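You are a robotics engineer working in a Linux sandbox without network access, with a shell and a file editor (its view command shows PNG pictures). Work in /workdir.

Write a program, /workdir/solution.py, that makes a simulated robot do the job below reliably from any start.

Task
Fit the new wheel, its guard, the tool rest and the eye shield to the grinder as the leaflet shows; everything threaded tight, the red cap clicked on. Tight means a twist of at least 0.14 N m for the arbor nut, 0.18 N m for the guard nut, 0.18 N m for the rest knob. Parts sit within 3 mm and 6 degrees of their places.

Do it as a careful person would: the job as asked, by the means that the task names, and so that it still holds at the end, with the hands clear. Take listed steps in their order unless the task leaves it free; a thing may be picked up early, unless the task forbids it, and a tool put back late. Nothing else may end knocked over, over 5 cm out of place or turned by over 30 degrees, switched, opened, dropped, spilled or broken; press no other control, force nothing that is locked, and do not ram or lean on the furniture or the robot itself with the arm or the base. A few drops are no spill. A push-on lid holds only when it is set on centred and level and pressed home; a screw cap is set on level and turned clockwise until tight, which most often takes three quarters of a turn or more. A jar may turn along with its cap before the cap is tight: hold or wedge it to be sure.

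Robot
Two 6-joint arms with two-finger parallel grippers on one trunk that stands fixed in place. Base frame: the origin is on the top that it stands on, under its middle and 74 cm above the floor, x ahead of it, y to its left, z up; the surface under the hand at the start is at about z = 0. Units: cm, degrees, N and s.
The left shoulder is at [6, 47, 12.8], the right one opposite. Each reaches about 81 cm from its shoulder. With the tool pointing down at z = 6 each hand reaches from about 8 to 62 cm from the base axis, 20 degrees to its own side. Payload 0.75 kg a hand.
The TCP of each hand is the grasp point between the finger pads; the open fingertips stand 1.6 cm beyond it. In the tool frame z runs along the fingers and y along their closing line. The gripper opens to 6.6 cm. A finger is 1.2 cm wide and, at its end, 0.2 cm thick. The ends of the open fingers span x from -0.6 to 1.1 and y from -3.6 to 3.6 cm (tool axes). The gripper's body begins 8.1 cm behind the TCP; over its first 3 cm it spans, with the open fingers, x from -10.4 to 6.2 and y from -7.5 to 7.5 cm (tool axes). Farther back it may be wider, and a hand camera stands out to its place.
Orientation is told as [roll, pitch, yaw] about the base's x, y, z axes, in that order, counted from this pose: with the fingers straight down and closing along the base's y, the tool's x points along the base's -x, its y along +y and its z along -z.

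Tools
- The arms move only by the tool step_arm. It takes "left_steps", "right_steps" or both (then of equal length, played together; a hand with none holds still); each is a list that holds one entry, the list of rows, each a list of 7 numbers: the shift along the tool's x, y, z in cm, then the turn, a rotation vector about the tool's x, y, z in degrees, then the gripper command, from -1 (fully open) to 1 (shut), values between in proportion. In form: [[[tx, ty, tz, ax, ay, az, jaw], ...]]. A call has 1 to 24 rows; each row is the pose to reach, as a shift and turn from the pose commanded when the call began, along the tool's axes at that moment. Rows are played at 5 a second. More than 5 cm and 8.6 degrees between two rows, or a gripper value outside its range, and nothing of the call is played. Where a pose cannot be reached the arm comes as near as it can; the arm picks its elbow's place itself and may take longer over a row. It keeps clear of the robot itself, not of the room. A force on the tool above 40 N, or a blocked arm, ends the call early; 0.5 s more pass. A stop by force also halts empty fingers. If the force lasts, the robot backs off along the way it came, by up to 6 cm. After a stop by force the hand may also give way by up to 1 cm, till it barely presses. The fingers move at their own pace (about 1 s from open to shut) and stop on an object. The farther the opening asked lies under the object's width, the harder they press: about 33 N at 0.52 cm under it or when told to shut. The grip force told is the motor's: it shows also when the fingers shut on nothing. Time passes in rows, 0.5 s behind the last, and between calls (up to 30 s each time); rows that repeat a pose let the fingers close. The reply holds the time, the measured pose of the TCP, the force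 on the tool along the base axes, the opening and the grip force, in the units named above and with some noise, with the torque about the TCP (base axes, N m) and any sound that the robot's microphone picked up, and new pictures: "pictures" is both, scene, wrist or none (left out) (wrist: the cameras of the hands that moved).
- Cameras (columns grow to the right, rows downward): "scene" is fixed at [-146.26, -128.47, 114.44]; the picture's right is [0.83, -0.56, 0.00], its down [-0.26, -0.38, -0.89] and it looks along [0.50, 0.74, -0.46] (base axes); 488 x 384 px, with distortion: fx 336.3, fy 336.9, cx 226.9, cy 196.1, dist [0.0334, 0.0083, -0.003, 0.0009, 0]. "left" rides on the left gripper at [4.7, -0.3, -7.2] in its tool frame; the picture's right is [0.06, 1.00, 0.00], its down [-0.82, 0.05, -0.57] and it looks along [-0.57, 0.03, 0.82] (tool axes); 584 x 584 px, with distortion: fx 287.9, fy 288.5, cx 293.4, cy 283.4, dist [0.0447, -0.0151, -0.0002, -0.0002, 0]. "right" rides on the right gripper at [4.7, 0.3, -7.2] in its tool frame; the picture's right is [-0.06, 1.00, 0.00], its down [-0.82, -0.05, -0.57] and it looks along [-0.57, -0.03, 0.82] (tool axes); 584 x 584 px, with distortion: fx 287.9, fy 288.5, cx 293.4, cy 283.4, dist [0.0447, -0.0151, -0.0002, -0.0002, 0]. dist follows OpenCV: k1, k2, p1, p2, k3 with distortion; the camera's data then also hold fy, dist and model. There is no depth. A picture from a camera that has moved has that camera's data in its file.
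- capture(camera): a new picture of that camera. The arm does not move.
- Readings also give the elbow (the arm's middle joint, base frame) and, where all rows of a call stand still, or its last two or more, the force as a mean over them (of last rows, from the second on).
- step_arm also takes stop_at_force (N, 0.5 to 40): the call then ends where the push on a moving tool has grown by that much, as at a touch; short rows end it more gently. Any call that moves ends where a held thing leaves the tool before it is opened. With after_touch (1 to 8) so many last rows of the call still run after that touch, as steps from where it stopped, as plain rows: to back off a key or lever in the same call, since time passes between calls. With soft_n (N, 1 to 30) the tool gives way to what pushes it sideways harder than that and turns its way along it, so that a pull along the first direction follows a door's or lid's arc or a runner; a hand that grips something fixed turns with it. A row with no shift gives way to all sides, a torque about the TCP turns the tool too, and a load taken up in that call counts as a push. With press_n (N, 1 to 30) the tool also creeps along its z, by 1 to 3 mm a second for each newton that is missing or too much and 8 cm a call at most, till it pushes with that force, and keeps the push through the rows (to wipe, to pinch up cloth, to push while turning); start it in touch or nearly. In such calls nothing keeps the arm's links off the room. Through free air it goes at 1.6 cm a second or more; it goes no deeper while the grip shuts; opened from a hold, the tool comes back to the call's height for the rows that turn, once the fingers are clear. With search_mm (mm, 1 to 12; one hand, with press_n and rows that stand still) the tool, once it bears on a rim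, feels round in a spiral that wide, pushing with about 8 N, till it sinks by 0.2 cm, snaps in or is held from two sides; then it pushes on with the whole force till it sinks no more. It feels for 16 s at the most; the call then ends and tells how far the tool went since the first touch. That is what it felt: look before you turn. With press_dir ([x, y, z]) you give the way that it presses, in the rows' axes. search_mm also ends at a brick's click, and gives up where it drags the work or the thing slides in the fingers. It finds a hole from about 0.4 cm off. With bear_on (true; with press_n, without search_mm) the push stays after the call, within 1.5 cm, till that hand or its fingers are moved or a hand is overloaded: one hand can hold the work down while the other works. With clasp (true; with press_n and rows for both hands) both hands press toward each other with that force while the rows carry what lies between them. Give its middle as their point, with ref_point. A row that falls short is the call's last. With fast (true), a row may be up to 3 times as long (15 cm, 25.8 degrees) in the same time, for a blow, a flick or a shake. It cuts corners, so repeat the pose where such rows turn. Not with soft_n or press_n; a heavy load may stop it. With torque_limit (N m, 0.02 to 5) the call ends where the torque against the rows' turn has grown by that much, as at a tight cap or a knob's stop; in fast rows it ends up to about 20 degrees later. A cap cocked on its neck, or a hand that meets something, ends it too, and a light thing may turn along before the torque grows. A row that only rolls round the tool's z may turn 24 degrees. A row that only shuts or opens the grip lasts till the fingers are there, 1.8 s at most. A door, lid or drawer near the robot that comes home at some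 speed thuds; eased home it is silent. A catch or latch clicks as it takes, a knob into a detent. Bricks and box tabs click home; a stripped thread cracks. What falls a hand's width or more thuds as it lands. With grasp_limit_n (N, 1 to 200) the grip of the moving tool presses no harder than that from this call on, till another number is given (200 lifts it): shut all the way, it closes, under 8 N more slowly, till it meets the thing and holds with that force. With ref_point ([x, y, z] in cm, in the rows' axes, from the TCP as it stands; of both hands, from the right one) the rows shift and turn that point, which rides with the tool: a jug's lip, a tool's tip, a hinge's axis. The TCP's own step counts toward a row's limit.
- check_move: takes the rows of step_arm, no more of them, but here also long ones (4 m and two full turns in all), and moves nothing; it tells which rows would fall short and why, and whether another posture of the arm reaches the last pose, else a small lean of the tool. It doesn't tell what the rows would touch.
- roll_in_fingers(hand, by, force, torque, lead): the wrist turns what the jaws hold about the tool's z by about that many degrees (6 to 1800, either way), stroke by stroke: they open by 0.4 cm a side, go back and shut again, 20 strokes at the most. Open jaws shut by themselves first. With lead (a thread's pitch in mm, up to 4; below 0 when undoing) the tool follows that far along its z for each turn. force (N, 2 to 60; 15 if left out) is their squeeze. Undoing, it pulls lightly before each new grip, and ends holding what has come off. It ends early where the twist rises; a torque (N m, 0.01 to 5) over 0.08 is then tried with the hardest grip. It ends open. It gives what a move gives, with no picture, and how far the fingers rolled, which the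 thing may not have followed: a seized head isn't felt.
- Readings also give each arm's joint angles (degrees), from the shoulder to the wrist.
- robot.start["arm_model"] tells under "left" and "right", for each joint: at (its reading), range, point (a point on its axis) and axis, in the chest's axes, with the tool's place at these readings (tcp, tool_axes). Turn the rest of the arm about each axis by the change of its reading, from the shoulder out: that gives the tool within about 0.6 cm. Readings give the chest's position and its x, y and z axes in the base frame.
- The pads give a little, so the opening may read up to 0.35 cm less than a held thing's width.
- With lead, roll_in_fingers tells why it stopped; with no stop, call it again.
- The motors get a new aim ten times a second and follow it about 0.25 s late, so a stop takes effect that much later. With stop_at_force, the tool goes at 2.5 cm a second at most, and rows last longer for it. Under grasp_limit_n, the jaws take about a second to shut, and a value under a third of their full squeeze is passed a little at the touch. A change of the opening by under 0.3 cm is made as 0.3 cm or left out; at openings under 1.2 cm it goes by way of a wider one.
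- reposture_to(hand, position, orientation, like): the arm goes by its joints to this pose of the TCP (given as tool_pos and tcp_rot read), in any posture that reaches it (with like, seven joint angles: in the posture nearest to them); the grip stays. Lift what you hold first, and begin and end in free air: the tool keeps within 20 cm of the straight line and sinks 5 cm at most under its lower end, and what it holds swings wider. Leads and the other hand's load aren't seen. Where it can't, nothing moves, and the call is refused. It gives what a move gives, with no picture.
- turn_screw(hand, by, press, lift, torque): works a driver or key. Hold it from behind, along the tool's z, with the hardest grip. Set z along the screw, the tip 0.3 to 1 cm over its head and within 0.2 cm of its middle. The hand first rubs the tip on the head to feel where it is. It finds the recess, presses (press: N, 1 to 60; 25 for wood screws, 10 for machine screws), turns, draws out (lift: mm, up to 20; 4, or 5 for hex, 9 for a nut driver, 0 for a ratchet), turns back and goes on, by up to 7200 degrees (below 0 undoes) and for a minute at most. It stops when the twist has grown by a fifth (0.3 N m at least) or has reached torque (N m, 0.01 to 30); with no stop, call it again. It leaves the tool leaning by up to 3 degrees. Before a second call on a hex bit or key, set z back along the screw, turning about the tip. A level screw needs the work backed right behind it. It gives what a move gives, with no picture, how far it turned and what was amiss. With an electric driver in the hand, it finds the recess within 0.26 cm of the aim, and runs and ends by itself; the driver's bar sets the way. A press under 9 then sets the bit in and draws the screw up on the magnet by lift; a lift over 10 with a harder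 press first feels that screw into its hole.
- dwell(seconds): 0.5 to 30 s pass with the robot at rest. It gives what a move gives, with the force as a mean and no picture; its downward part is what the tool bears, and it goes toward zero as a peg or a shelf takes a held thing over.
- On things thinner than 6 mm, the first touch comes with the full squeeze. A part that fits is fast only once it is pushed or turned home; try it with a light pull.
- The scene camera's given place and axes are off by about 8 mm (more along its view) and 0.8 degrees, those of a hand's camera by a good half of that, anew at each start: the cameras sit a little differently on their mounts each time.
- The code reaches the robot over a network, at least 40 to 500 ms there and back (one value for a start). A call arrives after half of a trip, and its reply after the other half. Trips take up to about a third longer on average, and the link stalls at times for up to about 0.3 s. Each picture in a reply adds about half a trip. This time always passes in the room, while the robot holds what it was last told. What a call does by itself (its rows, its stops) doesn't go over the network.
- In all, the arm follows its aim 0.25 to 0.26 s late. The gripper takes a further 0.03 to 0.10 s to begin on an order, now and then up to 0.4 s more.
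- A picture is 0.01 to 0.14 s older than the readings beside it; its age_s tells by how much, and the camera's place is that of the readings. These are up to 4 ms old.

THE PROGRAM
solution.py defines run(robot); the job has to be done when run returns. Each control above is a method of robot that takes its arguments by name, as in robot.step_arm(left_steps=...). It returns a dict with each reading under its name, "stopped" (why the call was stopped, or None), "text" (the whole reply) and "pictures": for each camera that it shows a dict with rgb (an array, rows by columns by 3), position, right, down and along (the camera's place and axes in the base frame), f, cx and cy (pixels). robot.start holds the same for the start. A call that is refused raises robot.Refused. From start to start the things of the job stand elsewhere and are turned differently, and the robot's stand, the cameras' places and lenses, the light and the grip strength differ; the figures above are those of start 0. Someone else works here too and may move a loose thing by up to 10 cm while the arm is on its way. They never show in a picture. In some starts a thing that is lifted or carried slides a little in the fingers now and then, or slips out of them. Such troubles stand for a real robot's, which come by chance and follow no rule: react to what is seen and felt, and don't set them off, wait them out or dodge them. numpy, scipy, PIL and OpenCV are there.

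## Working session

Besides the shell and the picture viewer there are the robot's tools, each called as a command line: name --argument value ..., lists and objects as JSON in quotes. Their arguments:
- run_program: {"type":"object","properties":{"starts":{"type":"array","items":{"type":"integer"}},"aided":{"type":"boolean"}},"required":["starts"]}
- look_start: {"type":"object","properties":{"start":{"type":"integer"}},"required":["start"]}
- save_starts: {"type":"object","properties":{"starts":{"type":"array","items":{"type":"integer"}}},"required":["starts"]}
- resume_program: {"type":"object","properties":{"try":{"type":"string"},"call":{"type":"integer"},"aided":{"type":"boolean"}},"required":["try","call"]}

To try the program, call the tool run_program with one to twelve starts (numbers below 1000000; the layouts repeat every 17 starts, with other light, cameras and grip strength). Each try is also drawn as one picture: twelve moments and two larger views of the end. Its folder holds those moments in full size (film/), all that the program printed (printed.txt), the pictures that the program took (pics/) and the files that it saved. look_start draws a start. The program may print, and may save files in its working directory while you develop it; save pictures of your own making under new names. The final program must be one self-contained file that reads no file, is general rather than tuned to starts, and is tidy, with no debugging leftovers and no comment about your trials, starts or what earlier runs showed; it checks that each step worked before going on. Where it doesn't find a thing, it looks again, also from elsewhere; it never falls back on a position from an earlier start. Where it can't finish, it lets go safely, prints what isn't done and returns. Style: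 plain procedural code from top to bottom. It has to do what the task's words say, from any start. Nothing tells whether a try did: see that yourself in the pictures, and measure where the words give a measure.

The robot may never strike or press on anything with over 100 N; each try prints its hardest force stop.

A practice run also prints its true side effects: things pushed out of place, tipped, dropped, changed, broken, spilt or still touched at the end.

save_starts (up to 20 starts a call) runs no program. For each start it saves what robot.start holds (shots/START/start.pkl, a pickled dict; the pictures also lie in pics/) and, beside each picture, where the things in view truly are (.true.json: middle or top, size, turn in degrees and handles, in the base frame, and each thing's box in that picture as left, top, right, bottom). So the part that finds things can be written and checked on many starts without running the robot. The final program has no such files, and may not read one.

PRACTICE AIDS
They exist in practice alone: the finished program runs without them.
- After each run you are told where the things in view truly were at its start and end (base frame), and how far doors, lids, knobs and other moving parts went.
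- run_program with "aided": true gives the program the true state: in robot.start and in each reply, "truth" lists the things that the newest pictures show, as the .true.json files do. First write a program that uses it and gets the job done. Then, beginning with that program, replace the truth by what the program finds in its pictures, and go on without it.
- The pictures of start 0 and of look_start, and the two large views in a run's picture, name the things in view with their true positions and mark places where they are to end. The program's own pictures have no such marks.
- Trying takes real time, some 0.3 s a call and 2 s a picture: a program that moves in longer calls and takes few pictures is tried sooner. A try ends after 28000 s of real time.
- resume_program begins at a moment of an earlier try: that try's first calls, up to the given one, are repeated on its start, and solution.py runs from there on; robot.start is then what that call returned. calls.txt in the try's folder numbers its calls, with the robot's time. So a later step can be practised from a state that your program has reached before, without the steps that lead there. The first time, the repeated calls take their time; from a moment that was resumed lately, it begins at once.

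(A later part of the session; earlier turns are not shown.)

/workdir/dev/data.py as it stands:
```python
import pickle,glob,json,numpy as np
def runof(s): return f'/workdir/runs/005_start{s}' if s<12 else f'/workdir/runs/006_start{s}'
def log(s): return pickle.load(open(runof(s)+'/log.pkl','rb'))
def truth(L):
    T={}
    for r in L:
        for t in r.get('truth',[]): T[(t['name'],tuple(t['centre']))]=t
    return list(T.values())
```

```bash
cd /workdir; cat src/s5_find.py; cat dev/dbg.py dev/e5.py dev/o.sh dev/build.sh dev/z.py dev/zr.py
```

```text
# ----------------------------------------------------------------------------- finding things

# Tones are red-blue and green-purple balances, counted from the table's: the two middles, then their spreads.
TONES = {'grey': (-.3, -.035, .14, .05), 'pale blue': (-.6, 0., .1, .045), 'blue': (-1., -.1, .3, .09), 'yellow': (.65, .27, .35, .11),
         'orange': (.75, -.22, .3, .07), 'red': (.5, -.38, .25, .09), 'pink': (.15, -.22, .3, .1), 'wood': (.28, .03, .09, .04),
         'paper': (-.15, -.02, .12, .05)}
# For each kind: its tones, how often its outline repeats in a turn (0: round), and the height at which it shows best.
LOOKS = {'grinder': (('grey',), 1, 12.5), 'leaflet': (('paper',), 1, .5), 'wheel': (('grey', 'red'), 0, 1.5),
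         'hood': (('pale blue',), 1, 4.7), 'guard back': (('pale blue',), 1, .25), 'peg board': (('wood',), 2, 1.),
         'tool rest': (('orange',), 1, .5), 'eye shield': (('blue',), 1, 4.), 'cap': (('red',), 0, 1.),
         'bush': (('yellow',), 0, 1.35), 'guard nut': (('yellow',), 0, 1.4), 'bearing': (('grey', 'pink'), 0, 1.),
         'flange': (('grey',), 0, .6), 'spark guard': (('grey',), 1, .7), 'knob': (('grey',), 4, 2.2),
         'arbor nut': (('grey',), 0, 1.), 'collar': (('grey',), 0, .9), 'sleeve': (('grey',), 0, 4.45)}
STANDS = {'wheel': (3., 0.), 'sleeve': (0., 1.2)}
FOUND = .5
BENCH_LOW, BENCH_HIGH, MAP_STEP = np.array([-6., -84.]), np.array([76., 62.]), .2
table_tone, finger_masks = {}, {}


def balance(colours):
    level = np.log(colours.astype(np.float32) + 6)
    return np.stack([level[..., 0] - level[..., 2], level[..., 1] - (level[..., 0] + level[..., 2]) / 2], -1)


def likeness(view, colours, tones):
    """How much colours have one of the tones, and not the table's, from 0 to 1."""
    off = balance(colours) - table_tone[view['hand']]
    apart = np.min([(((off - np.float32(TONES[tone][:2])) / np.float32(TONES[tone][2:])) ** 2).sum(-1) for tone in tones], 0)
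    return np.exp(-.25 * apart ** 2) * (1 - np.exp(-.25 * ((off / np.float32([.1, .05])) ** 2).sum(-1) ** 2))


def clear_pixels(view, things=()):
    """Mask of the pixels that show neither the hand's fingers nor any of the things."""
    rows, columns = view['rgb'].shape[:2]
    key = view['hand'], round(view['opening'], 1)
    if key not in finger_masks:
        rays = local_rays(view, level_grid((1.5, 1.5), (columns, rows), 4, 0.)[..., :2])
        free = ~behind_fingers(view, view['pose'][0] + 30 * rays @ view['pose'][1].T, .2)
        finger_masks[key] = free.reshape(-1, len(np.arange(1.5, columns, 4))).astype(np.uint8)
    mask = cv2.resize(finger_masks[key], (columns, rows), interpolation=cv2.INTER_NEAREST)
    for shape, (origin, axes) in things:
        for solid in shape['solids']:
            outline = solid['loops'][0]
            bottom, top = [project(view, origin + np.c_[outline, np.full(len(outline), z)] @ axes.T) for z in (solid['low'][2], solid['high'][2])]
            if min(bottom.min(), top.min()) > -900:
                for polygon in [bottom, top, *np.stack([bottom, top, np.roll(top, 1, 0), np.roll(bottom, 1, 0)], 1)]:
                    cv2.fillPoly(mask, [np.round(polygon).astype(np.int32)], 0)
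    return cv2.erode(mask, np.ones((3, 3), np.uint8))


def learn_table_tone(views):
    for hand in HANDS:
        colours = []
        for view in (view for view in views if view['hand'] == hand):
            pixels = project(view, level_grid((8., -55.), (52., 60.), 1., 0.))
            colours.append(sample(view['rgb'], pixels)[sample(clear_pixels(view), pixels, cv2.INTER_NEAREST) > 0])
        tones = balance(np.vstack(colours))
        counts, edges = np.histogram(tones[:, 0], np.arange(-.5, 1.5, .02))
        commonest = edges[np.convolve(counts, np.ones(5), 'same').argmax()]
        table_tone[hand] = np.median(tones[np.abs(tones[:, 0] - commonest) < .08], 0)


def tone_map(views, masks, tones, height, low, high):
    """For each cell of a level plane, how much it has the tones in the views that see it, and the weight of those views."""
    grid = level_grid(low, high, MAP_STEP, height)
    total, weight = np.zeros(grid.shape[:2], np.float32), np.zeros(grid.shape[:2], np.float32)
    for view, mask in zip(views, masks):
        eye = view['pose'][0]
        first, last = [np.clip((eye[:2] + reach - low) / MAP_STEP, 0, grid.shape[1::-1]).astype(int) for reach in (-46, 46)]
        window = slice(first[1], last[1]), slice(first[0], last[0])
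        if grid[window].size and eye[2] > height + 3:
            coarse = level_grid(*(low + MAP_STEP * (np.array([first, last + 3]) + 1.5)), 4 * MAP_STEP, height)
            pixels = cv2.resize(project(view, coarse).astype(np.float32), None, fx=4, fy=4)[:last[1] - first[1], :last[0] - first[0]]
            seen = sample(mask, pixels, cv2.INTER_NEAREST) > 0
            near = (900 / ((grid[window][seen] - np.float32(eye)) ** 2).sum(-1)) ** 1.5
            total[window][seen] += near * likeness(view, sample(view['rgb'], pixels)[seen], tones)
            weight[window][seen] += near
    return total, weight


def cross_section(shape, height, yaw, size):
    """What the shape fills at a height, and a band around it, as square stencils for the maps."""
    stencils = np.zeros((2, 8 * size + 4, 8 * size + 4), np.uint8)
    for solid in shape['solids']:
        if solid['low'][2] <= height <= solid['high'][2]:
            loops = [np.round(turned(loop, yaw) / MAP_STEP * 4 + 4 * size + 1.5).astype(np.int32) for loop in solid['loops']]
            cv2.fillPoly(stencils[0], loops, 255)
            cv2.fillPoly(stencils[1], loops[:1], 255)
    inside, whole = [cv2.resize(stencil, (2 * size + 1, 2 * size + 1), interpolation=cv2.INTER_AREA).astype(np.float32) for stencil in stencils]
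    around = cv2.dilate(whole, cv2.getStructuringElement(cv2.MORPH_ELLIPSE, (9, 9))) - whole
    return inside / inside.sum(), around / around.sum()


def proposals(views, masks, kind, stand, low, high, count):
    """Places where the tone map looks like the kind, standing at a height; the likeliest first."""
    shape, (tones, repeats, height) = SHAPES[kind], LOOKS[kind]
    size = math.ceil(np.linalg.norm(shape['edges'][:, :2], axis=1).max() / MAP_STEP) + 5
    total, weight = tone_map(views, masks, tones, stand + height, low, high)
    found, chosen = [], []
    for yaw in np.arange(0., 360. / repeats, 10.) if 0 < repeats < 3 else (0.,):
        within, without = [cv2.filter2D(total, -1, stencil, borderType=cv2.BORDER_CONSTANT)
                           / (cv2.filter2D(weight, -1, stencil, borderType=cv2.BORDER_CONSTANT) + .1) for stencil in cross_section(shape, height, yaw, size)]
        score = within - .8 * without
        rows, columns = np.nonzero((score >= cv2.dilate(score, np.ones((7, 7), np.uint8))) & (score > .12))
        found += [(score[row, column], *(low + MAP_STEP * np.array([column, row])), yaw) for row, column in zip(rows, columns)]
    for _, x, y, yaw in sorted(found, reverse=True):
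        if len(chosen) < count and all(math.hypot(x - other[0], y - other[1]) > 1. or abs(wrap(yaw - other[2])) > 15 for other in chosen):
            chosen.append((x, y, yaw))
    return [upright(x, y, stand, yaw) for x, y, yaw in chosen]


def best_views(views, thing, others, count):
    """The views that show most of the thing, and largest."""
    shape, (origin, axes) = thing
    points = origin + shape['edges'][::len(shape['edges']) // 24, :3] @ axes.T
    worth = []
    for view in views:
        shown = in_picture(view, project(view, points))
        if shown.any():
            shown[shown] = ~behind_fingers(view, points[shown]) & ~hidden_by(others, points[shown], view['pose'][0])
        worth.append(shown.mean() ** 2 / norm(origin - view['pose'][0]) if shown.mean() > .25 else 0.)
    return [views[i] for i in np.argsort(worth)[::-1][:count] if worth[i] > 0]


def fit_standing(views, kind, pose, others, reach=.5):
    """Fits a thing that stands level near pose. Returns its pose and how well its edges agree."""
    shape, turns = SHAPES[kind], LOOKS[kind][1] > 0
    radius = np.abs(shape['edges'][:, :2]).max()
    steps = step_grid((reach, .1), (reach, .1), None, None, None, (45. if kind == 'knob' else 6. + 20. / radius, 6. / radius) if turns else None)
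    pose = search(sights_of(views, [(shape, pose)], others, 4.), pose, steps)
    return refine(sights_of(views, [(shape, pose)], others), pose, [.3, .3, 0, 0, 0, 5. * turns], (2.5, 1.5))[:2]


def find_leaflet(views, masks, others):
    """The pose of the leaflet's leaning board, or None."""
    found = [(.3, None)]
    for foot in proposals(views, masks, 'leaflet', 0., BENCH_LOW, BENCH_HIGH, 40):
        if foot[0][0] > 25 and abs(yaw_of(foot)) < 50 and len(found) < 8:
            pose = compose(foot, LEAFLET_LEAN)
            near = best_views(views, (LEAFLET, pose), others, 6)
            for steps, blur in ((step_grid((2.5, .5), (4., .5), None, None, None, (7., 1.4)), 3.), (step_grid((.6, .15), (.6, .15), None, None, None, (1.6, .4)), 1.)):
                pose = search(sights_of(near, [(LEAFLET, pose)], others, 12.), pose, steps, blur)
            found.append(refine(sights_of(near, [(LEAFLET, pose)], others, 8.), pose, [.5, .5, .2, 0, .3, 2.])[1::-1])
    return max(found, key=lambda entry: entry[0])[1]


def tone_share(views, kind, pose, others):
    """How much of what lies just within the thing's outline has its tone."""
    shape, shares = SHAPES[kind], []
    for view in views:
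        points, _ = visible_edges(view, [(shape, pose)], others, 5.)
        if len(points) > 3:
            middle = pose[0] + pose[1] @ np.r_[0., 0., (shape['low'][2] + shape['high'][2]) / 2]
            inward = middle - points
            pixels = project(view, points + inward * np.minimum(.25 / np.linalg.norm(inward, axis=1), .5)[:, None])
            shares.append(likeness(view, sample(view['rgb'], pixels[None])[0], LOOKS[kind][0]))
    return float(np.concatenate(shares).mean()) if shares else 0.


def overlap(kind, pose, others):
    shape = SHAPES[kind]
    return distance_to(others, pose[0] + shape['edges'][::7, :3] @ pose[1].T).min() < -.25 or any(
        norm((pose[0] - origin)[:2]) < 1. and abs(pose[0][2] - origin[2]) < 2. for _, (origin, _) in others)


def candidates(views, masks, kind, others, low, high, count):
    """Fits of the kind at its likeliest places: (score, kind, pose)."""
    found = []
    for stand in STANDS.get(kind, (0.,)):
        for pose in proposals(views, masks, kind, stand, low, high, 22 if kind == 'eye shield' else count):
            near = best_views(views, (SHAPES[kind], pose), others, 4)
            if near:
                pose, agreement = fit_standing(near, kind, pose, others)
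                doubt = min(1., tone_share(near, kind, pose, others) / .3) * (1 - .15 * (len(near) < min(2, len(views))))
                found.append((agreement * doubt, kind, pose))
    return found


def find_parts(views, wanted, others, low=BENCH_LOW, high=BENCH_HIGH):
    """Looks for the wanted kinds (one entry a piece) among the other things. Returns the parts that it found."""
    parts, others = [], list(others)
    for group in (('wheel', 'hood', 'guard back'), tuple(LOOKS)[5:]):
        masks = [clear_pixels(view, others) for view in views]
        found = [entry for kind in group if kind in wanted for entry in candidates(views, masks, kind, others, low, high, wanted.count(kind) + 7)]
        for score, kind, pose in sorted(found, key=lambda entry: -entry[0]):
            if score > FOUND and sum(part['kind'] == kind for part in parts) < wanted.count(kind) and not overlap(kind, pose, others):
                parts.append({'kind': kind, 'pose': pose, 'score': score})
                others.append((SHAPES[kind], pose))
                if kind == 'wheel' and pose[0][2] > 1:
                    parts.append({'kind': 'block', 'pose': upright(*pose[0][:2]), 'score': score})
                    others.append((SHAPES['block'], parts[-1]['pose']))
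    return parts


import pickle,time,os
np.set_printoptions(precision=2,suppress=True,linewidth=200)
OUT=open('out.txt','w'); CALLS=[]; T0=time.time()
def say(*a): print(len(CALLS),*a,file=OUT,flush=True)
class Spy:
    def __init__(s,r): s.r=r; s.start=r.start; s.Refused=r.Refused; s.last=r.start
    def __getattr__(s,n):
        f=getattr(s.r,n)
        def g(**k):
            r=f(**k); CALLS.append((n,{a:b for a,b in k.items() if not a.endswith('_steps')},[h for h in HANDS if h+'_steps' in k],{h:arms[h]['command'] for h in HANDS},{a:b for a,b in r.items() if a not in('pictures','text')}))
            if 'time' in r and n!='capture': s.last=r
            odd={a:r[a] for a in r if not a.startswith(('left_','right_','chest')) and 'joints allow' not in a and a not in('text','truth','pictures','time','stops so far') and r[a] is not None}
            if odd and n!='capture': say('  !',n,odd.get('stopped') or odd)
            return r
        return g
def dump(name='state'):
    strip=lambda T:[(('GRINDER' if m is GRINDER else 'LEAFLET' if m is LEAFLET else 'LEAFLET_FOOT'),p) for m,p in T[3:]]
    pickle.dump(dict(cal=calibration,scene={**scene,'fixed':strip(scene['fixed'])},arms=arms,tone=table_tone,n=len(CALLS)),open(name+'.pkl','wb'))
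def restore(f):
    d=pickle.load(open(f,'rb')); calibration.update(d['cal']); table_tone.update(d['tone']); [arms[h].update(d['arms'][h]) for h in HANDS]; scene.update(d['scene']); scene['fixed']=ROBOT+[(globals()[n],p) for n,p in d['scene']['fixed']]
def savecalls(): pickle.dump(CALLS,open('calls.pkl','wb'))
def shot(name,view,T,others=(),k=1.5):
    im=cv2.resize(view['rgb'][...,::-1],None,fx=k,fy=k,interpolation=cv2.INTER_CUBIC); im=(255*(im/255.)**.75).astype(np.uint8)
    for t,col in T:
        for p in (project(view,visible_edges(view,t,[x for u,_ in T if u is not t for x in u]+list(others))[0])+.5)*k-.5: cv2.circle(im,(int(p[0]*16),int(p[1]*16)),8,col,-1,cv2.LINE_AA,4)
    cv2.imwrite(name+'.jpg',im[::-1,::-1],[1,88])
def keepviews(name,views,**k): pickle.dump(dict(views=views,**k),open(name+'.pkl','wb'))
NAME={'guard back':'guard back','shaft collar':'collar','wheel flange':'flange','wheel bush':'bush','new grinding wheel':'wheel','guard sleeve':'sleeve','guard hood':'hood','tool rest':'tool rest','spark guard':'spark guard','eye shield':'eye shield','arbor nut':'arbor nut','guard nut':'guard nut','peg board':'peg board','post cap':'cap','rest knob':'knob','motor bearing':'bearing','wheel block':'block'}
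def pp(pose,rel=None):
    if rel is not None: return f"{pose[0]-rel[0]} rot {vec_of(pose[1]@rel[1].T).round(1)}"
    return f"{pose[0]} l{lean_of(pose):.1f} y{yaw_of(pose):.0f}"
def truth(kind,near=None):
    T=[t for t in CALLS[-1][4].get('truth',[]) if NAME.get(t['name'])==kind]
    if near is not None: T=sorted(T,key=lambda t:norm(np.array(t['centre'])-near))[:1]
    return 'true '+' '.join(f"{t['centre'][:2]} z{t['foot_top_z'][0]} y{t['yaw']:.0f} t{t['tilt']}" for t in T)
def forces(h):
    r=[c[4] for c in CALLS if 'time' in c[4] and h+'_wrist_force' in c[4]][-1]; return f"F {np.array(r[h+'_wrist_force'])} T {np.array(r[h+'_ft_torque'])} w {r[h+'_gripper_width']} g {r[h+'_finger_force']}"
def shots(name,views,hand,thing=None):
    thing=thing or (SHAPES[arms[hand]['part']['kind']],held_pose(hand))
    keepviews(f'{name}{len(CALLS):03d}',views,pose=thing[1],arms=arms,cal=calibration,fitted=scene['fitted'],grinder=scene['grinder'],kind=[k for k in SHAPES if SHAPES[k] is thing[0]][0])
def begin(robot):
    note(robot.start)
    for h in HANDS: settle_command(robot,h)
    V=survey(robot); say('cal',calibrate(V)); say(learn_scene(V),time.time()-T0); keepviews('survey',V)
    W=list(WANTED); [W.remove(p['kind']) for p in scene['loose'] if p['kind'] in W]; say('missing',W)
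    for h in HANDS: park(robot,h)
    dump(); say('dumped state')
def layout(robot):
    T=pickle.load(open('/workdir/dev/truth.pkl','rb')); S=robot.start['truth']
    return max(range(17),key=lambda s:sum(any(t['name']==u['name'] and norm(np.array(t['centre'])-u['centre'])<1.5 for u in T[s]) for t in S))
ESCALATE=False
def steps(robot,L):
    for i in L:
        ok=do_step(robot,STEPS[i]); say('STEP',i,STEPS[i][0],ok); dump(f'after{i}'); savecalls()
        if not ok and (arms['left']['part'] or arms['right']['part'] or i<15): return
def run(robot):
    global ESCALATE
    robot=Spy(robot); s=layout(robot); say('layout',s,os.getcwd())
    try:
        begin(robot)
        ESCALATE=s in (1,3)
        steps(robot,{0:[15,16,17,18,19],1:[15,16,17,18,19],6:[17,18,19,15,16],3:[1,8,9,10,11,12],5:[1,8,9,10,11,12]}[s])
    finally: savecalls()
#!/bin/sh
# compact view of a run's out.txt
grep -v '   fits' /workdir/runs/$1/out.txt | sed -e "s/'//g" -e 's/  */ /g' -e 's/\[ /[/g' -e 's/ \]/]/g' -e 's/\([[ -]\)0\./\1./g' -e '/ sink /s/ T \[[^]]*\].*//' -e '/ near /s/ T \[[^]]*\].*//' -e '/ aim /s/ T \[[^]]*\].*//' -e '/ sink /s/ rot \[[^]]*\]//' -e 's/ g [0-9.]*//' -e 's/, / /g' | cut -c1-${2:-220}
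#!/bin/sh
# usage: build.sh [extra files...]  -> solution.py
cd /workdir; cat src/[st]*.py "$@" > solution.py; python -m py_compile solution.py
exec(open('/workdir/dev/load.py').read())
# z.py size run/file.pkl ... : zoomed overlays of the fitted part in both views
S=int(sys.argv[1]); rows=[]
for f in sys.argv[2:]:
    d=pickle.load(open('/workdir/runs/'+f+'.pkl','rb')); scene['fitted']=d['fitted']; scene['grinder']=d['grinder']; T=[(SHAPES[d['kind']],d['pose'])]
    for v in d['views']:
        px=project(v,d['pose'][0]+SHAPES[d['kind']]['edges'][:,:3]@d['pose'][1].T); c=(px.min(0)+px.max(0))/2; r=int((px.max(0)-px.min(0)).max()*.6+22); c=c.astype(int)
        im=zoom(v,(c[0]-r,c[1]-r,c[0]+r,c[1]+r),S/(2*r),.65,0,[(project(v,visible_edges(v,assembly(),T)[0]),(0,255,0)),(project(v,visible_edges(v,T,assembly())[0]),(0,0,255))])
        im=cv2.resize(im,(S,S))[::-1,::-1].copy(); cv2.putText(im,f.split('/')[-1],(4,14),0,.5,(255,255,255),1); rows.append(im)
c=max(2,1700//S//2*2)
while len(rows)%c and len(rows)>c: rows.append(rows[0]*0)
cv2.imwrite('/tmp/m.png',np.vstack([np.hstack(rows[i:i+c]) for i in range(0,len(rows),c)]))
exec(open('/workdir/dev/load.py').read())
# zr.py size run/file:view ... raw zooms
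S=int(sys.argv[1]); rows=[]
for f in sys.argv[2:]:
    f,i=f.split(':'); d=pickle.load(open('/workdir/runs/'+f+'.pkl','rb')); v=d['views'][int(i)]
    px=project(v,d['pose'][0]+SHAPES[d['kind']]['edges'][:,:3]@d['pose'][1].T); c=(px.min(0)+px.max(0))/2; r=int((px.max(0)-px.min(0)).max()*.55+10); c=c.astype(int)
    im=cv2.resize(zoom(v,(c[0]-r,c[1]-r,c[0]+r,c[1]+r),S/(2*r),.55,0),(S,S))[::-1,::-1].copy(); cv2.putText(im,f.split('/')[-1],(4,14),0,.5,(255,255,255),1); rows.append(im)
c=1700//S
while len(rows)%c and len(rows)>c: rows.append(rows[0]*0)
cv2.imwrite('/tmp/m.png',np.vstack([np.hstack(rows[i:i+c]) for i in range(0,len(rows),c)]))
```

```bash
cd /workdir; cat dev/load.py; grep -v -E 'near|close|no route| back |sink|fits|floor' runs/016_start1/out.txt | cut -c1-190 | head -120
```

```text
import sys,glob,pickle,time
sys.path.insert(0,'/workdir/dev')
for _f in sorted(glob.glob('/workdir/src/[st]*.py')): exec(compile(open(_f).read(),_f,'exec'))
np.set_printoptions(precision=2,suppress=True,linewidth=200)
from data import log as loadlog, runof
from mont import mont
TRUTH=pickle.load(open('/workdir/dev/truth.pkl','rb'))
def views_of(L,tags=None):
    V=[]; last=None
    for i,r in enumerate(L):
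        if 'left_joint angles' in r: last=r
        for h in HANDS:
            if h in r['pictures'] and (tags is None or r['tag'] in tags):
                v=make_view(h,read_joints(last,h),float(last[h+'_gripper_width']),r['pictures'][h]); v['tag']=r['tag']; v['i']=i; V.append(v)
    return V
def bgr(v): return v['rgb'][...,::-1].copy()
def usecal(s): calibration.update(pickle.load(open(f'/workdir/dev/cal{s}.pkl','rb')))
def zoom(v,box,k,gamma=.6,grid=20,draw=None):
    im=bgr(v) if isinstance(v,dict) else v
    x0,y0,x1,y1=[int(b) for b in box]
    im=cv2.warpAffine(im,np.float32([[k,0,-x0*k+(k-1)/2],[0,k,-y0*k+(k-1)/2]]),(int((x1-x0)*k),int((y1-y0)*k)),flags=cv2.INTER_CUBIC)
    im=(255*(im/255.)**gamma).astype(np.uint8)
    f=lambda p:(np.asarray(p,float)-[x0,y0])*k+(k-1)/2
    if grid:
        for x in range(-(-x0//grid)*grid,x1,grid):
            for y in range(-(-y0//grid)*grid,y1,grid): cv2.circle(im,tuple(int(round(c)) for c in f((x,y))),1,(0,255,0),-1)
            cv2.putText(im,str(x),(int(f((x,0))[0])-12,10),0,.35,(0,255,0),1)
        for y in range(-(-y0//grid)*grid,y1,grid): cv2.putText(im,str(y),(0,int(f((0,y))[1])+4),0,.35,(0,255,0),1)
    for pts,col in draw or []:
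        for p in f(np.reshape(pts,(-1,2))):
            if 0<=p[0]<im.shape[1]-1 and 0<=p[1]<im.shape[0]-1: cv2.circle(im,(int(p[0]*16),int(p[1]*16)),10,col,-1,cv2.LINE_AA,4)
    return im
def tri(obs):
    A=np.zeros((3,3)); b=np.zeros(3)
    for v,uv in obs:
        d=v['pose'][1]@local_rays(v,[uv])[0]; d/=norm(d); P=np.eye(3)-np.outer(d,d); A+=P; b+=P@v['pose'][0]
    X=np.linalg.solve(A,b); return X,np.array([norm(project(v,X)-uv) for v,uv in obs]).round(1)
def overlay(v,things,box=None,k=2,others=(),gamma=.7,grid=0,spacing=3,size=None):
    p,t=visible_edges(v,things,others,spacing); px=project(v,p)
    if box is None:
        if not len(px): px=np.array([[292.,292]])
        c=(px.min(0)+px.max(0))/2; r=(px.max(0)-px.min(0)).max()/2*1.15+6; box=(c[0]-r,c[1]-r,c[0]+r,c[1]+r)
    if size: k=size/(int(box[2])-int(box[0]))
    im=zoom(v,box,k,gamma,grid,[(px,(0,255,0))])
    return im
def parfit(build,p0,views,free=None,viewspread=None,iters=(3,2,1.5,1.5,1.5),sd=.15,others=()):
    """build(p)->things; fits dict p (keys in free) with optional per-view camera corrections"""
    p=dict(p0); keys=list(free or p)
    def allpts(p): 
        T=build(p); return np.vstack([o+m['edges'][:,:3]@R.T for m,(o,R) in T]),T
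    from scipy.spatial import cKDTree
    for reach in iters:
        P,T=allpts(p); D=[]
        for k in keys:
            for e in (1e-5,-1e-5,1e-7):
                Q,_=allpts({**p,k:p[k]+e})
                if Q.shape==P.shape: D.append((Q-P)/e); break
            else: D.append(np.zeros_like(P)); print('topology',k)
        D=np.stack(D,-1); tree=cKDTree(P); n=len(keys); N=n+6*len(views); rows=[]
        for i,v in enumerate(views):
            pts,tg=visible_edges(v,T,others,2.5)
            if not len(pts): continue
            px,nr=edge_normals(v,pts,tg); S=np.einsum('ni,nik->nk',nr,pixel_slopes(v,pts,v['pose'][0])); J=np.zeros((len(pts),N))
            J[:,:n]=np.einsum('ni,nik->nk',S[:,:3],D[tree.query(pts)[1]]); J[:,n+6*i:n+6*i+6]=-S
            rows.append((J,*edge_peaks(v,px,nr,reach+1)))
        J,O,W=[np.vstack(c) for c in zip(*rows)]
        pri=np.r_[[sd*(20 if k.startswith(('yaw','a_')) else 1) for k in keys],np.tile(viewspread if viewspread is not None else [1e-4]*6,len(views))]
        so=np.r_[np.zeros(n),np.concatenate([pose_error(v['pose'],v.setdefault('pose0',v['pose'])) for v in views])]; x=np.zeros(N)
        for blur in np.maximum(np.array([.6,.6,.45,.45,.35,.35])*reach,.6):
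            m=O-(J@x)[:,None]; sh=W*np.exp(-.5*(m/blur)**2); ag=sh.max(1).mean(); sh/=sh.sum(1,keepdims=True)+.25
            A=J.T@(J*sh.sum(1)[:,None])/(2*blur)**2+np.diag(1/pri**2); x+=np.linalg.solve(A,J.T@(sh*m).sum(1)/(2*blur)**2-(so+x)/pri**2)
        for i,k in enumerate(keys): p[k]+=x[i]
        for i,v in enumerate(views): v['pose']=moved(v['pose'],x[n+6*i:n+6*i+6])
    s=np.sqrt(np.diag(np.linalg.inv(A)))
    print('agree',round(ag,3),' '.join(f'{k}={p[k]:.2f}'+(f'(?{s[i]:.2f})' if s[i]>.04 and not k.startswith(('yaw','a_')) else '') for i,k in enumerate(keys)))
    return p
NAME={'guard back':'guard back','shaft collar':'collar','wheel flange':'flange','wheel bush':'bush','new grinding wheel':'wheel','guard sleeve':'sleeve','guard hood':'hood','tool rest':'tool rest','spark guard':'spark guard','eye shield':'eye shield','arbor nut':'arbor nut','guard nut':'guard nut','peg board':'peg board','post cap':'cap','rest knob':'knob','motor bearing':'bearing','wheel block':'block'}
def true_parts(T):
    out=[]
    for t in T:
        n=NAME.get(t['name'])
        if n:
            m=SHAPES[n]; R=rot_z(t['yaw']+90); c=(m['low']+m['high'])/2
            out.append((n,(np.array([*(np.array(t['centre'])-R@c)[:2],t['foot_top_z'][0]]),R)))
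    return out
import os
ALIGN=pickle.load(open('/workdir/dev/align.pkl','rb')) if os.path.exists('/workdir/dev/align.pkl') else {}
GP=pickle.load(open('/workdir/dev/gp.pkl','rb')); LP=pickle.load(open('/workdir/dev/lp.pkl','rb'))
def aligned(s): return [(n,compose(ALIGN[s],p)) for n,p in true_parts(TRUTH[s])]
import json
def restore(f):
    d=pickle.load(open(f,'rb')); calibration.update(d['cal']); table_tone.update(d['tone']); arms.update(d['arms']); scene.update(d['scene']); scene['fixed']=ROBOT+[(globals()[n],p) for n,p in d['scene']['fixed']]
def picview(run,name,reply):
    j=json.load(open(f'/workdir/runs/{run}/pics/{name}.json')); j['rgb']=cv2.imread(f'/workdir/runs/{run}/pics/{name}.png')[...,::-1].copy(); h=name.split('_')[1]
    return make_view(h,read_joints(reply,h),float(reply[h+'_gripper_width']),j)
def say(*a): print(*a)
0 layout 1 /workdir/runs/016_start1
14 cal True
14 True 163.67598128318787
14 missing ['bush']
16 dumped state
16 ===== tool rest 1.7 right -30.0 [  6.46 -32.43  -0.  ] l0.0 y-87  181 47
22 picked F [ 0.4 -0.2 -6.1] T [ 0.19 -0.07  0.03] w 0.41 g 21.6 [ 0.02  0.   -0.07] rot [-0.1 -0.3  0.1]
26 measured 0.72 [ 0.15  0.01 -0.18 -0.08 -1.99  0.07] [ 30.93 -27.66  15.21] l1.7 y-0 true [31.7, -26.1] z15.0 y-90 t2
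26 aim [ 0.15 -0.08  2.61] rot [-0.2 -1.6 -0.1] F [0.8 1.  3.1] T [-0.08  0.11 -0.08] w 0.41 g 22.3
29 measured 0.72 [ 0.03 -0.02 -0.02 -0.17 -0.53  0.07] [ 30.75 -27.65  13.37] l0.6 y-0 true [31.6, -26.1] z13.2 y-90 t0
31 measured 0.75 [ 0.    0.03 -0.01  0.34 -0.19 -0.1 ] [ 30.73 -27.63  12.73] l0.2 y-1 true [31.6, -26.1] z12.6 y-90 t0
32 down True
34 seen 0.75 [0.01 0.   0.1 ] rot [ 0.  -0.2  0. ] true [31.7, -26.0] z12.5 y-90 t0
34 STEP 15 tool rest True
34 ===== knob 0.97 right 20.0 [ 20.62 -38.58  -0.  ] l0.0 y112  227 50
41 picked F [-0.7  0.  -5.3] T [ 0.08 -0.17 -0.05] w 2.39 g 21.6 [-0.02 -0.   -0.1 ] rot [-0.  0.  0.]
45 measured 0.56 [ 0.14  0.13  0.09 -0.38  0.53 -0.01] [ 30.76 -27.54  15.48] l1.0 y-0 true [30.9, -27.3] z15.2 y1 t1
45 aim [-0.02  0.05  2.18] rot [-0.6  0.8  0.1] F [ 0.4 -0.2  3.8] T [-0.15  0.08  0.01] w 2.39 g 22.4
46 swing 114.0 -54.0
49  turned 0 14.1 [-0.03 -0.01  0.77] rot [   0.2    0.4 -167.8] F [-3.9 -7.8  2. ] T [0.26 0.07 0.08] w 2.39 g 22.0 true [30.9, -27.4] z13.8 y-53 t0
51  turned 1 14.05 [-0.07 -0.    0.72] rot [  -0.     0.5 -167.5] F [-4.1 -5.9  1.7] T [ 0.19 -0.08  0.08] w 2.53 g 21.8 true [30.9, -27.4] z13.8 y136 t0
53  nut 0.63 [-0.25  0.19  0.2 ] rot [ 0.7 -5.6 18.4] 13.504324746849042
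54  turned 2 13.5 [-0.13 -0.    0.18] rot [  -0.1    0.2 -167.8] F [-4.1 -6.   0.8] T [ 0.33 -0.12  0.06] w 2.69 g 22.2 true [30.9, -27.4] z13.8 y-34 t0
56  turned 3 13.46 [-0.09  0.    0.11] rot [  -0.4   -0.1 -168. ] F [-4.1 -6.3 -0.4] T [0.31 0.   0.08] w 2.81 g 22.6 true [30.9, -27.4] z13.7 y157 t0
58  turned 4 13.41 [-0.1   0.01  0.06] rot [  -0.7   -0.  -168. ] F [-3.9 -7.3  0.2] T [ 0.5  -0.12  0.06] w 2.83 g 22.2 true [30.9, -27.4] z13.7 y-12 t0
60  turned 5 13.36 [-0.09 -0.01  0.07] rot [  -0.2    0.1 -168. ] F [-4.  -5.3 -0.4] T [ 0.44 -0.02  0.07] w 2.85 g 21.9 true [30.9, -27.4] z13.6 y-180 t0
62  nut 0.62 [-0.27  0.07  0.1 ] rot [ -4.3  -3.7 -21.7] 13.402153252473815
63  turned 6 13.4 [-0.14 -0.02  0.08] rot [  -0.2   -0.1 -168.2] F [-6.2 -6.1  0.2] T [ 0.33 -0.09  0.06] w 2.69 g 22.2 true [30.9, -27.4] z13.6 y15 t0
65  turned 7 13.36 [-0.1  -0.01 -0.  ] rot [  -0.3   -0.  -167.8] F [-4.7 -6.6 -0.1] T [0.37 0.   0.09] w 2.39 g 21.7 true [30.9, -27.4] z13.5 y-145 t0
67  turned 8 13.31 [-0.12 -0.01 -0.05] rot [  -0.4    0.  -167.7] F [-5.3 -6.8 -0.6] T [ 0.27 -0.03  0.05] w 2.53 g 22.2 true [30.9, -27.4] z13.5 y45 t0
69  turned 9 13.3 [-0.15 -0.   -0.03] rot [  -0.2   -0.1 -167.8] F [-6.4 -8.7  0. ] T [ 0.28 -0.04  0.06] w 2.65 g 22.1 true [30.9, -27.4] z13.4 y-127 t0
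71  nut 0.57 [-0.26  0.21 -0.12] rot [ 2.4 -5.3 22.4] 13.178426223758459
72  turned 10 13.3 [-0.06  0.01 -0.03] rot [  -0.3    0.  -167.8] F [-4.4 -6.8  0.2] T [ 0.44 -0.16  0.11] w 2.76 g 21.8 true [30.9, -27.4] z13.4 y64 t0
74  turned 11 13.3 [-0.13  0.   -0.02] rot [  -0.4   -0.  -167.9] F [-4.3 -7.2  0. ] T [0.36 0.02 0.1 ] w 2.88 g 21.8 true [30.9, -27.4] z13.3 y-104 t0
76  turned 12 13.3 [-0.12 -0.02 -0.05] rot [  -0.4   -0.5 -167.3] F [-4.5 -5.9  0.6] T [ 0.2  -0.04  0.2 ] w 2.76 g 21.7 true [30.9, -27.4] z13.3 y100 t0
78   ! step_arm stopped in row 5 (right hand): the torque grew by the amount asked; the commanded pose is now the measured one
78  turned 13 13.3 [ 0.09 -0.15  0.03] rot [ -0.2  -0.4 -21.5] F [-2.6 -0.7 -1.9] T [ 0.11 -0.21 -0.36] w 2.39 g 21.9 true [30.9, -27.4] z13.3 y92 t0
79  nut 0.6 [-0.3   0.02 -0.26] rot [ -5.4  -3.2 -18.1] 13.040326633778623
80   ! step_arm stopped in row 9 (right hand): the torque grew by the amount asked; the commanded pose is now the measured one
80  turned 14 13.3 [-0.06  0.02  0.01] rot [  0.7  -0.7 -46. ] F [-0.3 -0.8 -3. ] T [ 0.14 -0.17 -0.15] w 2.58 g 21.6 true [30.9, -27.4] z13.3 y81 t0
82   ! step_arm stopped in row 16 (right hand): the force on the tool passed its limit at 40 N (the readings are from after the stop); the commanded pose is now the measured one
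82  turned 15 13.3 [0.72 1.22 0.04] rot [  1.8   0.7 -97. ] F [1.9 2.6 0.5] T [ 0.06 -0.39 -0.18] w 2.19 g 21.9 true [30.9, -27.4] z13.3 y80 t0
84  turned 16 13.3 [-0.04 -0.01  0.02] rot [  -0.6    0.1 -166. ] F [-1.7 -4.   1.1] T [ 0.09 -0.11  0.45] w 2.85 g 22.2 true [30.9, -27.4] z13.3 y78 t0
87   ! step_arm stopped in row 17 (right hand): the force on the tool passed its limit at 40 N (the readings are from after the stop); the commanded pose is now the measured one
87  turned 17 13.3 [0.83 1.2  0.08] rot [  2.3   0.9 -99.9] F [ 3.5  4.4 -6.3] T [ 0.13 -0.45 -0.22] w 2.19 g 21.9 true [30.9, -27.4] z13.3 y76 t0
88  nut 0.38 [-0.03  0.02  0.15] rot [-1.2  0.8  2.6] 13.454321810478575
89  turned 18 13.45 [-0.13  0.01  0.24] rot [  -0.8   -0.6 -165.9] F [-3.5 -6.4 -0.4] T [ 0.23 -0.08  0.42] w 2.88 g 21.6 true [30.9, -27.4] z13.3 y75 t0
92  turned 19 13.41 [-0.07 -0.02  0.15] rot [  -0.4   -0.7 -165.9] F [-2.9 -6.8  0.6] T [ 0.16 -0.01  0.43] w 2.88 g 21.9 true [30.9, -27.4] z13.3 y74 t0
95  turned 20 13.36 [-0.02 -0.04  0.11] rot [  -0.2   -0.5 -165.8] F [-2.  -6.7  0.9] T [ 0.13 -0.07  0.41] w 2.85 g 22.4 true [30.9, -27.4] z13.3 y73 t0
98  turned 21 13.31 [-0.02 -0.03  0.08] rot [  -0.5   -0.3 -165.7] F [-1.8 -5.2 -0.1] T [ 0.17 -0.07  0.4 ] w 2.85 g 22.1 true [30.9, -27.4] z13.3 y72 t0
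100  nut 0.42 [-0.17 -0.29 -2.08] rot [-1.2 -7.8  5.6] 11.21784567050357
101  turned 22 13.3 [ 0.37 -0.08  0.08] rot [   0.1   -0.8 -166. ] F [ 4.3 -5.  -1.9] T [ 0.29 -0.11  0.53] w 2.81 g 22.2 true [30.9, -27.4] z13.3 y71 t0
104  turned 23 13.3 [-0.03 -0.01  0.06] rot [  -0.3   -0.2 -165.8] F [-2.5 -4.6  0.1] T [ 0.11 -0.09  0.42] w 2.83 g 22.1 true [30.9, -27.4] z13.3 y70 t0
107  turned 24 13.3 [ 0.42 -0.08  0.09] rot [   0.4   -0.7 -166.2] F [ 3.6 -5.4 -0.1] T [ 0.32 -0.14  0.53] w 2.81 g 22.4 true [30.9, -27.4] z13.3 y69 t0
110  turned 25 13.3 [-0.   -0.03  0.11] rot [  -0.1   -0.3 -165.9] F [-1.5 -5.7 -0.2] T [ 0.18 -0.06  0.43] w 2.81 g 22.4 true [30.9, -27.4] z13.3 y68 t0
112  nut 0.35 [-0.01  0.02  0.13] rot [-1.3 -2.2 -0.7] 13.429644748758346
113  turned 26 13.3 [ 0.02 -0.05  0.05] rot [  -0.2   -0.8 -165.7] F [-0.6 -6.4  0.2] T [ 0.21 -0.07  0.46] w 2.78 g 21.9 true [30.9, -27.4] z13.3 y67 t0
116  turned 27 13.3 [-0.09 -0.01  0.05] rot [  -0.3   -0.4 -166. ] F [-3.6 -5.9  0.5] T [ 0.19 -0.09  0.39] w 2.78 g 21.7 true [30.9, -27.4] z13.3 y66 t0
119   ! step_arm stopped in row 18 (right hand): the force on the tool passed its limit at 40 N (the readings are from after the stop); the commanded pose is now the measured one
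119  turned 28 13.3 [0.79 0.82 0.1 ] rot [   2.3   -0.2 -109.1] F [ 1.7  3.1 -3.1] T [-0.11 -0.13 -0.22] w 2.51 g 22.6 true [30.9, -27.4] z13.3 y65 t0
121  turned 29 13.3 [ 0.15 -0.07  0.02] rot [   0.1   -0.7 -165.5] F [-1.3 -6.8  0.2] T [ 0.18 -0.08  0.48] w 2.76 g 22.2 true [30.9, -27.4] z13.3 y65 t0
123  nut 0.36 [-0.16 -0.19 -1.97] rot [ 1.2 -6.9  4.7] 11.330375620925425
124  turned 30 13.3 [ 0.28 -0.04  0.05] rot [   0.2   -0.3 -165.1] F [ 3.9 -4.7 -1.6] T [ 0.15 -0.08  0.58] w 2.74 g 21.8 true [30.9, -27.4] z13.3 y64 t0
127   ! step_arm stopped in row 18 (right hand): the force on the tool passed its limit at 40 N (the readings are from after the stop); the commanded pose is now the measured one
127  turned 31 13.3 [0.99 1.08 0.08] rot [   2.7    0.4 -109.3] F [ 6.1  5.6 -6.9] T [ 0.06 -0.43 -0.26] w 2.23 g 22.1 true [30.9, -27.4] z13.3 y63 t0
129   ! step_arm stopped in row 18 (right hand): the force on the tool passed its limit at 40 N (the readings are from after the stop); the commanded pose is now the measured one
129  turned 32 13.3 [0.84 0.75 0.11] rot [   2.4   -0.2 -110.1] F [ 3.5  3.4 -1.1] T [-0.12 -0.11 -0.19] w 2.39 g 21.9 true [30.9, -27.4] z13.3 y63 t0
131   ! step_arm stopped in row 18 (right hand): the force on the tool passed its limit at 40 N (the readings are from after the stop); the commanded pose is now the measured one
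131  turned 33 13.3 [1.01 0.99 0.11] rot [   2.6    0.4 -111. ] F [ 4.1  4.3 -5.8] T [ 0.05 -0.12 -0.22] w 2.25 g 21.9 true [30.9, -27.4] z13.3 y62 t0
132  nut 0.4 [-0.1  -0.24 -2.03] rot [ 0.5 -7.8  2.6] 11.270879660847143
133   ! step_arm stopped in row 19 (right hand): the force on the tool passed its limit at 40 N (the readings are from after the stop); the commanded pose is now the measured one
133  turned 34 13.3 [0.96 0.91 0.08] rot [   2.3    0.9 -111.8] F [ 3.5  5.1 -4.8] T [ 0.09 -0.38 -0.23] w 2.23 g 21.8 true [30.9, -27.4] z13.3 y62 t0
135   ! step_arm stopped in row 19 (right hand): the force on the tool passed its limit at 40 N (the readings are from after the stop); the commanded pose is now the measured one
135  turned 35 13.3 [1.   0.93 0.09] rot [   2.2    0.5 -111.8] F [ 3.6  4.6 -2.3] T [ 0.11 -0.36 -0.25] w 2.21 g 22.1 true [30.9, -27.4] z13.3 y61 t0
137  turned 36 13.3 [-0.06 -0.01  0.07] rot [  -0.5   -0.5 -165.6] F [-1.2 -5.7 -0.7] T [ 0.19 -0.1   0.53] w 2.74 g 21.9 true [30.9, -27.4] z13.3 y61 t0
140   ! step_arm stopped in row 18 (right hand): the force on the tool passed its limit at 40 N (the readings are from after the stop); the commanded pose is now the measured one
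140  turned 37 13.3 [0.79 0.78 0.07] rot [   1.8   -0.2 -111.5] F [-0.1  1.5 -4.2] T [-0.12 -0.14 -0.17] w 2.51 g 21.8 true [30.9, -27.4] z13.3 y60 t0
141  nut 0.33 [0.   0.01 0.16] rot [ 0.2 -0.5 -0.2] 13.46218997029054
142  turned 38 13.3 [ 0.06 -0.06 -0.02] rot [  -0.4   -0.9 -166.1] F [-5.5 -9.5  0.2] T [ 0.09 -0.12  0.47] w 2.69 g 22.2 true [30.9, -27.4] z13.3 y60 t0
145  turned 39 13.3 [-0.01  0.    0.01] rot [  -0.1   -0.2 -165.8] F [-1.8 -5.9  0.5] T [ 0.21 -0.04  0.6 ] w 2.69 g 21.9 true [30.9, -27.4] z13.3 y59 t0
147 down False
148 measured 0.4 [ -0.55  -0.53  -1.26  15.51 -15.34   1.32] [ 30.27 -28.07  14.42] l22.2 y-0 true [30.9, -27.4] z13.3 y59 t0
148 aim [-0.51 -0.49  1.12] rot [ 15.8 -15.5   2.1] F [5.3 2.7 1.4] T [-0.09  0.13  0.02] w 3.89 g 0.1
153 ===== knob 0.05 right 10.0 [22.  0.  0.] l0.0 y90  950 55
159 search knob [21.38  1.24 -0.  ] 3 []
159 STEP 16 knob False
159 ===== spark guard 0.0 right 0.0 [ 30.54 -62.35  -0.  ] l0.0 y-125  979 55
167 picked F [-0.5  1.3 -6.2] T [-0.1  -0.14 -0.02] w 0.23 g 21.4 [-0.09  0.   -0.1 ] rot [-0.1 -0.1  0.1]
171 measured 0.62 [ 0.28  0.02 -0.21 -2.46 -2.62 -4.39] [ 32.74 -15.79  20.16] l3.7 y-5 true [33.4, -16.3] z19.9 y-94 t4
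171 aim [0.28 0.15 7.56] rot [-2.5 -2.7 -4.4] F [4.1 2.6 2.7] T [-0.09  0.14 -0.02] w 0.23 g 22.0
173 measured 0.63 [-0.05  0.02  0.06  0.23 -0.19  0.06] [ 32.4  -16.    20.36] l0.1 y-1 true [33.2, -16.5] z20.2 y-90 t1
173 aim [-0.05 -0.06  7.76] rot [ 0.1  0.  -0.2] F [-3.1 -1.8 -2.8] T [ 0.1  -0.17 -0.02] w 0.23 g 21.8
176 measured 0.62 [ 0.02 -0.   -0.02  0.16 -0.26 -0.15] [ 32.5  -15.96  18.54] l0.3 y-0 true [33.3, -16.4] z18.4 y-90 t1
178 measured 0.66 [ 0.07 -0.05 -0.41 -0.89 -1.14 -0.07] [ 32.44 -16.    17.23] l1.3 y-0 true [33.2, -16.4] z17.0 y-90 t2
181 down True
183 seen 0.7 [ 0.   -0.02  0.02] rot [-0.1 -0.1  0.5] true [33.2, -16.4] z12.5 y-89 t0
183 STEP 17 spark guard True
183 ===== eye shield 0.19 right 10.0 [17.01 -9.8  -0.  ] l0.0 y65  1067 58
190 picked F [-1.1 -0.8 -4.6] T [ 0.13 -0.11 -0.02] w 1.68 g 21.9 [ 0.03  0.   -0.04] rot [0.1 0.1 0.1]
194 measured 0.64 [ 0.12  0.02  0.01  0.22 -2.71  1.63] [ 32.67 -15.83  19.99] l2.3 y1 true [30.4, -17.7] z19.5 y-89 t3
194 aim [0.22 0.11 6.59] rot [ 0.1 -2.3  1.5] F [6.2 7.  4.2] T [-0.15  0.12 -0.01] w 1.68 g 22.2
197 measured 0.7 [ 0.02  0.   -0.04  0.16  0.03 -0.02] [ 32.49 -15.99  18.45] l0.1 y-1 true [30.2, -17.8] z18.2 y-90 t1
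199 measured 0.7 [-0.    0.   -0.    0.05  0.15 -0.03] [ 32.36 -15.91  17.65] l0.2 y-0 true [30.1, -17.7] z17.4 y-90 t1
202 down True
204 seen 0.71 [-0.02  0.02  0.06] rot [ 1.  -0.  -0.1] true [30.2, -17.7] z13.2 y-90 t1
204 STEP 18 eye shield True
204 ===== cap 0.28 right 20.0 [ 9.09  9.75 -0.  ] l0.0 y156  1148 62
212 picked F [-0.1 -1.8 -4.4] T [ 0.19  0.01 -0.06] w 1.56 g 22.1 [-0.13  0.   -0.23] rot [ 0.5 -0.1 -0.1]
216 measured 0.7 [ 0.01  0.04 -0.06 -0.4   0.08  0.  ] [ 32.49 -15.8   20.71] l0.5 y84 true 
216 aim [0.04 0.15 2.51] rot [ 0.3 -0.3  0. ] F [2.1 2.8 3.3] T [-0.16  0.11  0.03] w 1.56 g 21.7
218   cap true 
219   cap true 
220   ! step_arm {'heard': 'snap'}
220   cap true 
221   cap true 
221 down True
223 seen 0.69 [-0.02  0.08 -0.  ] rot [-1.  0.  0.] true 
223 STEP 19 cap True
```

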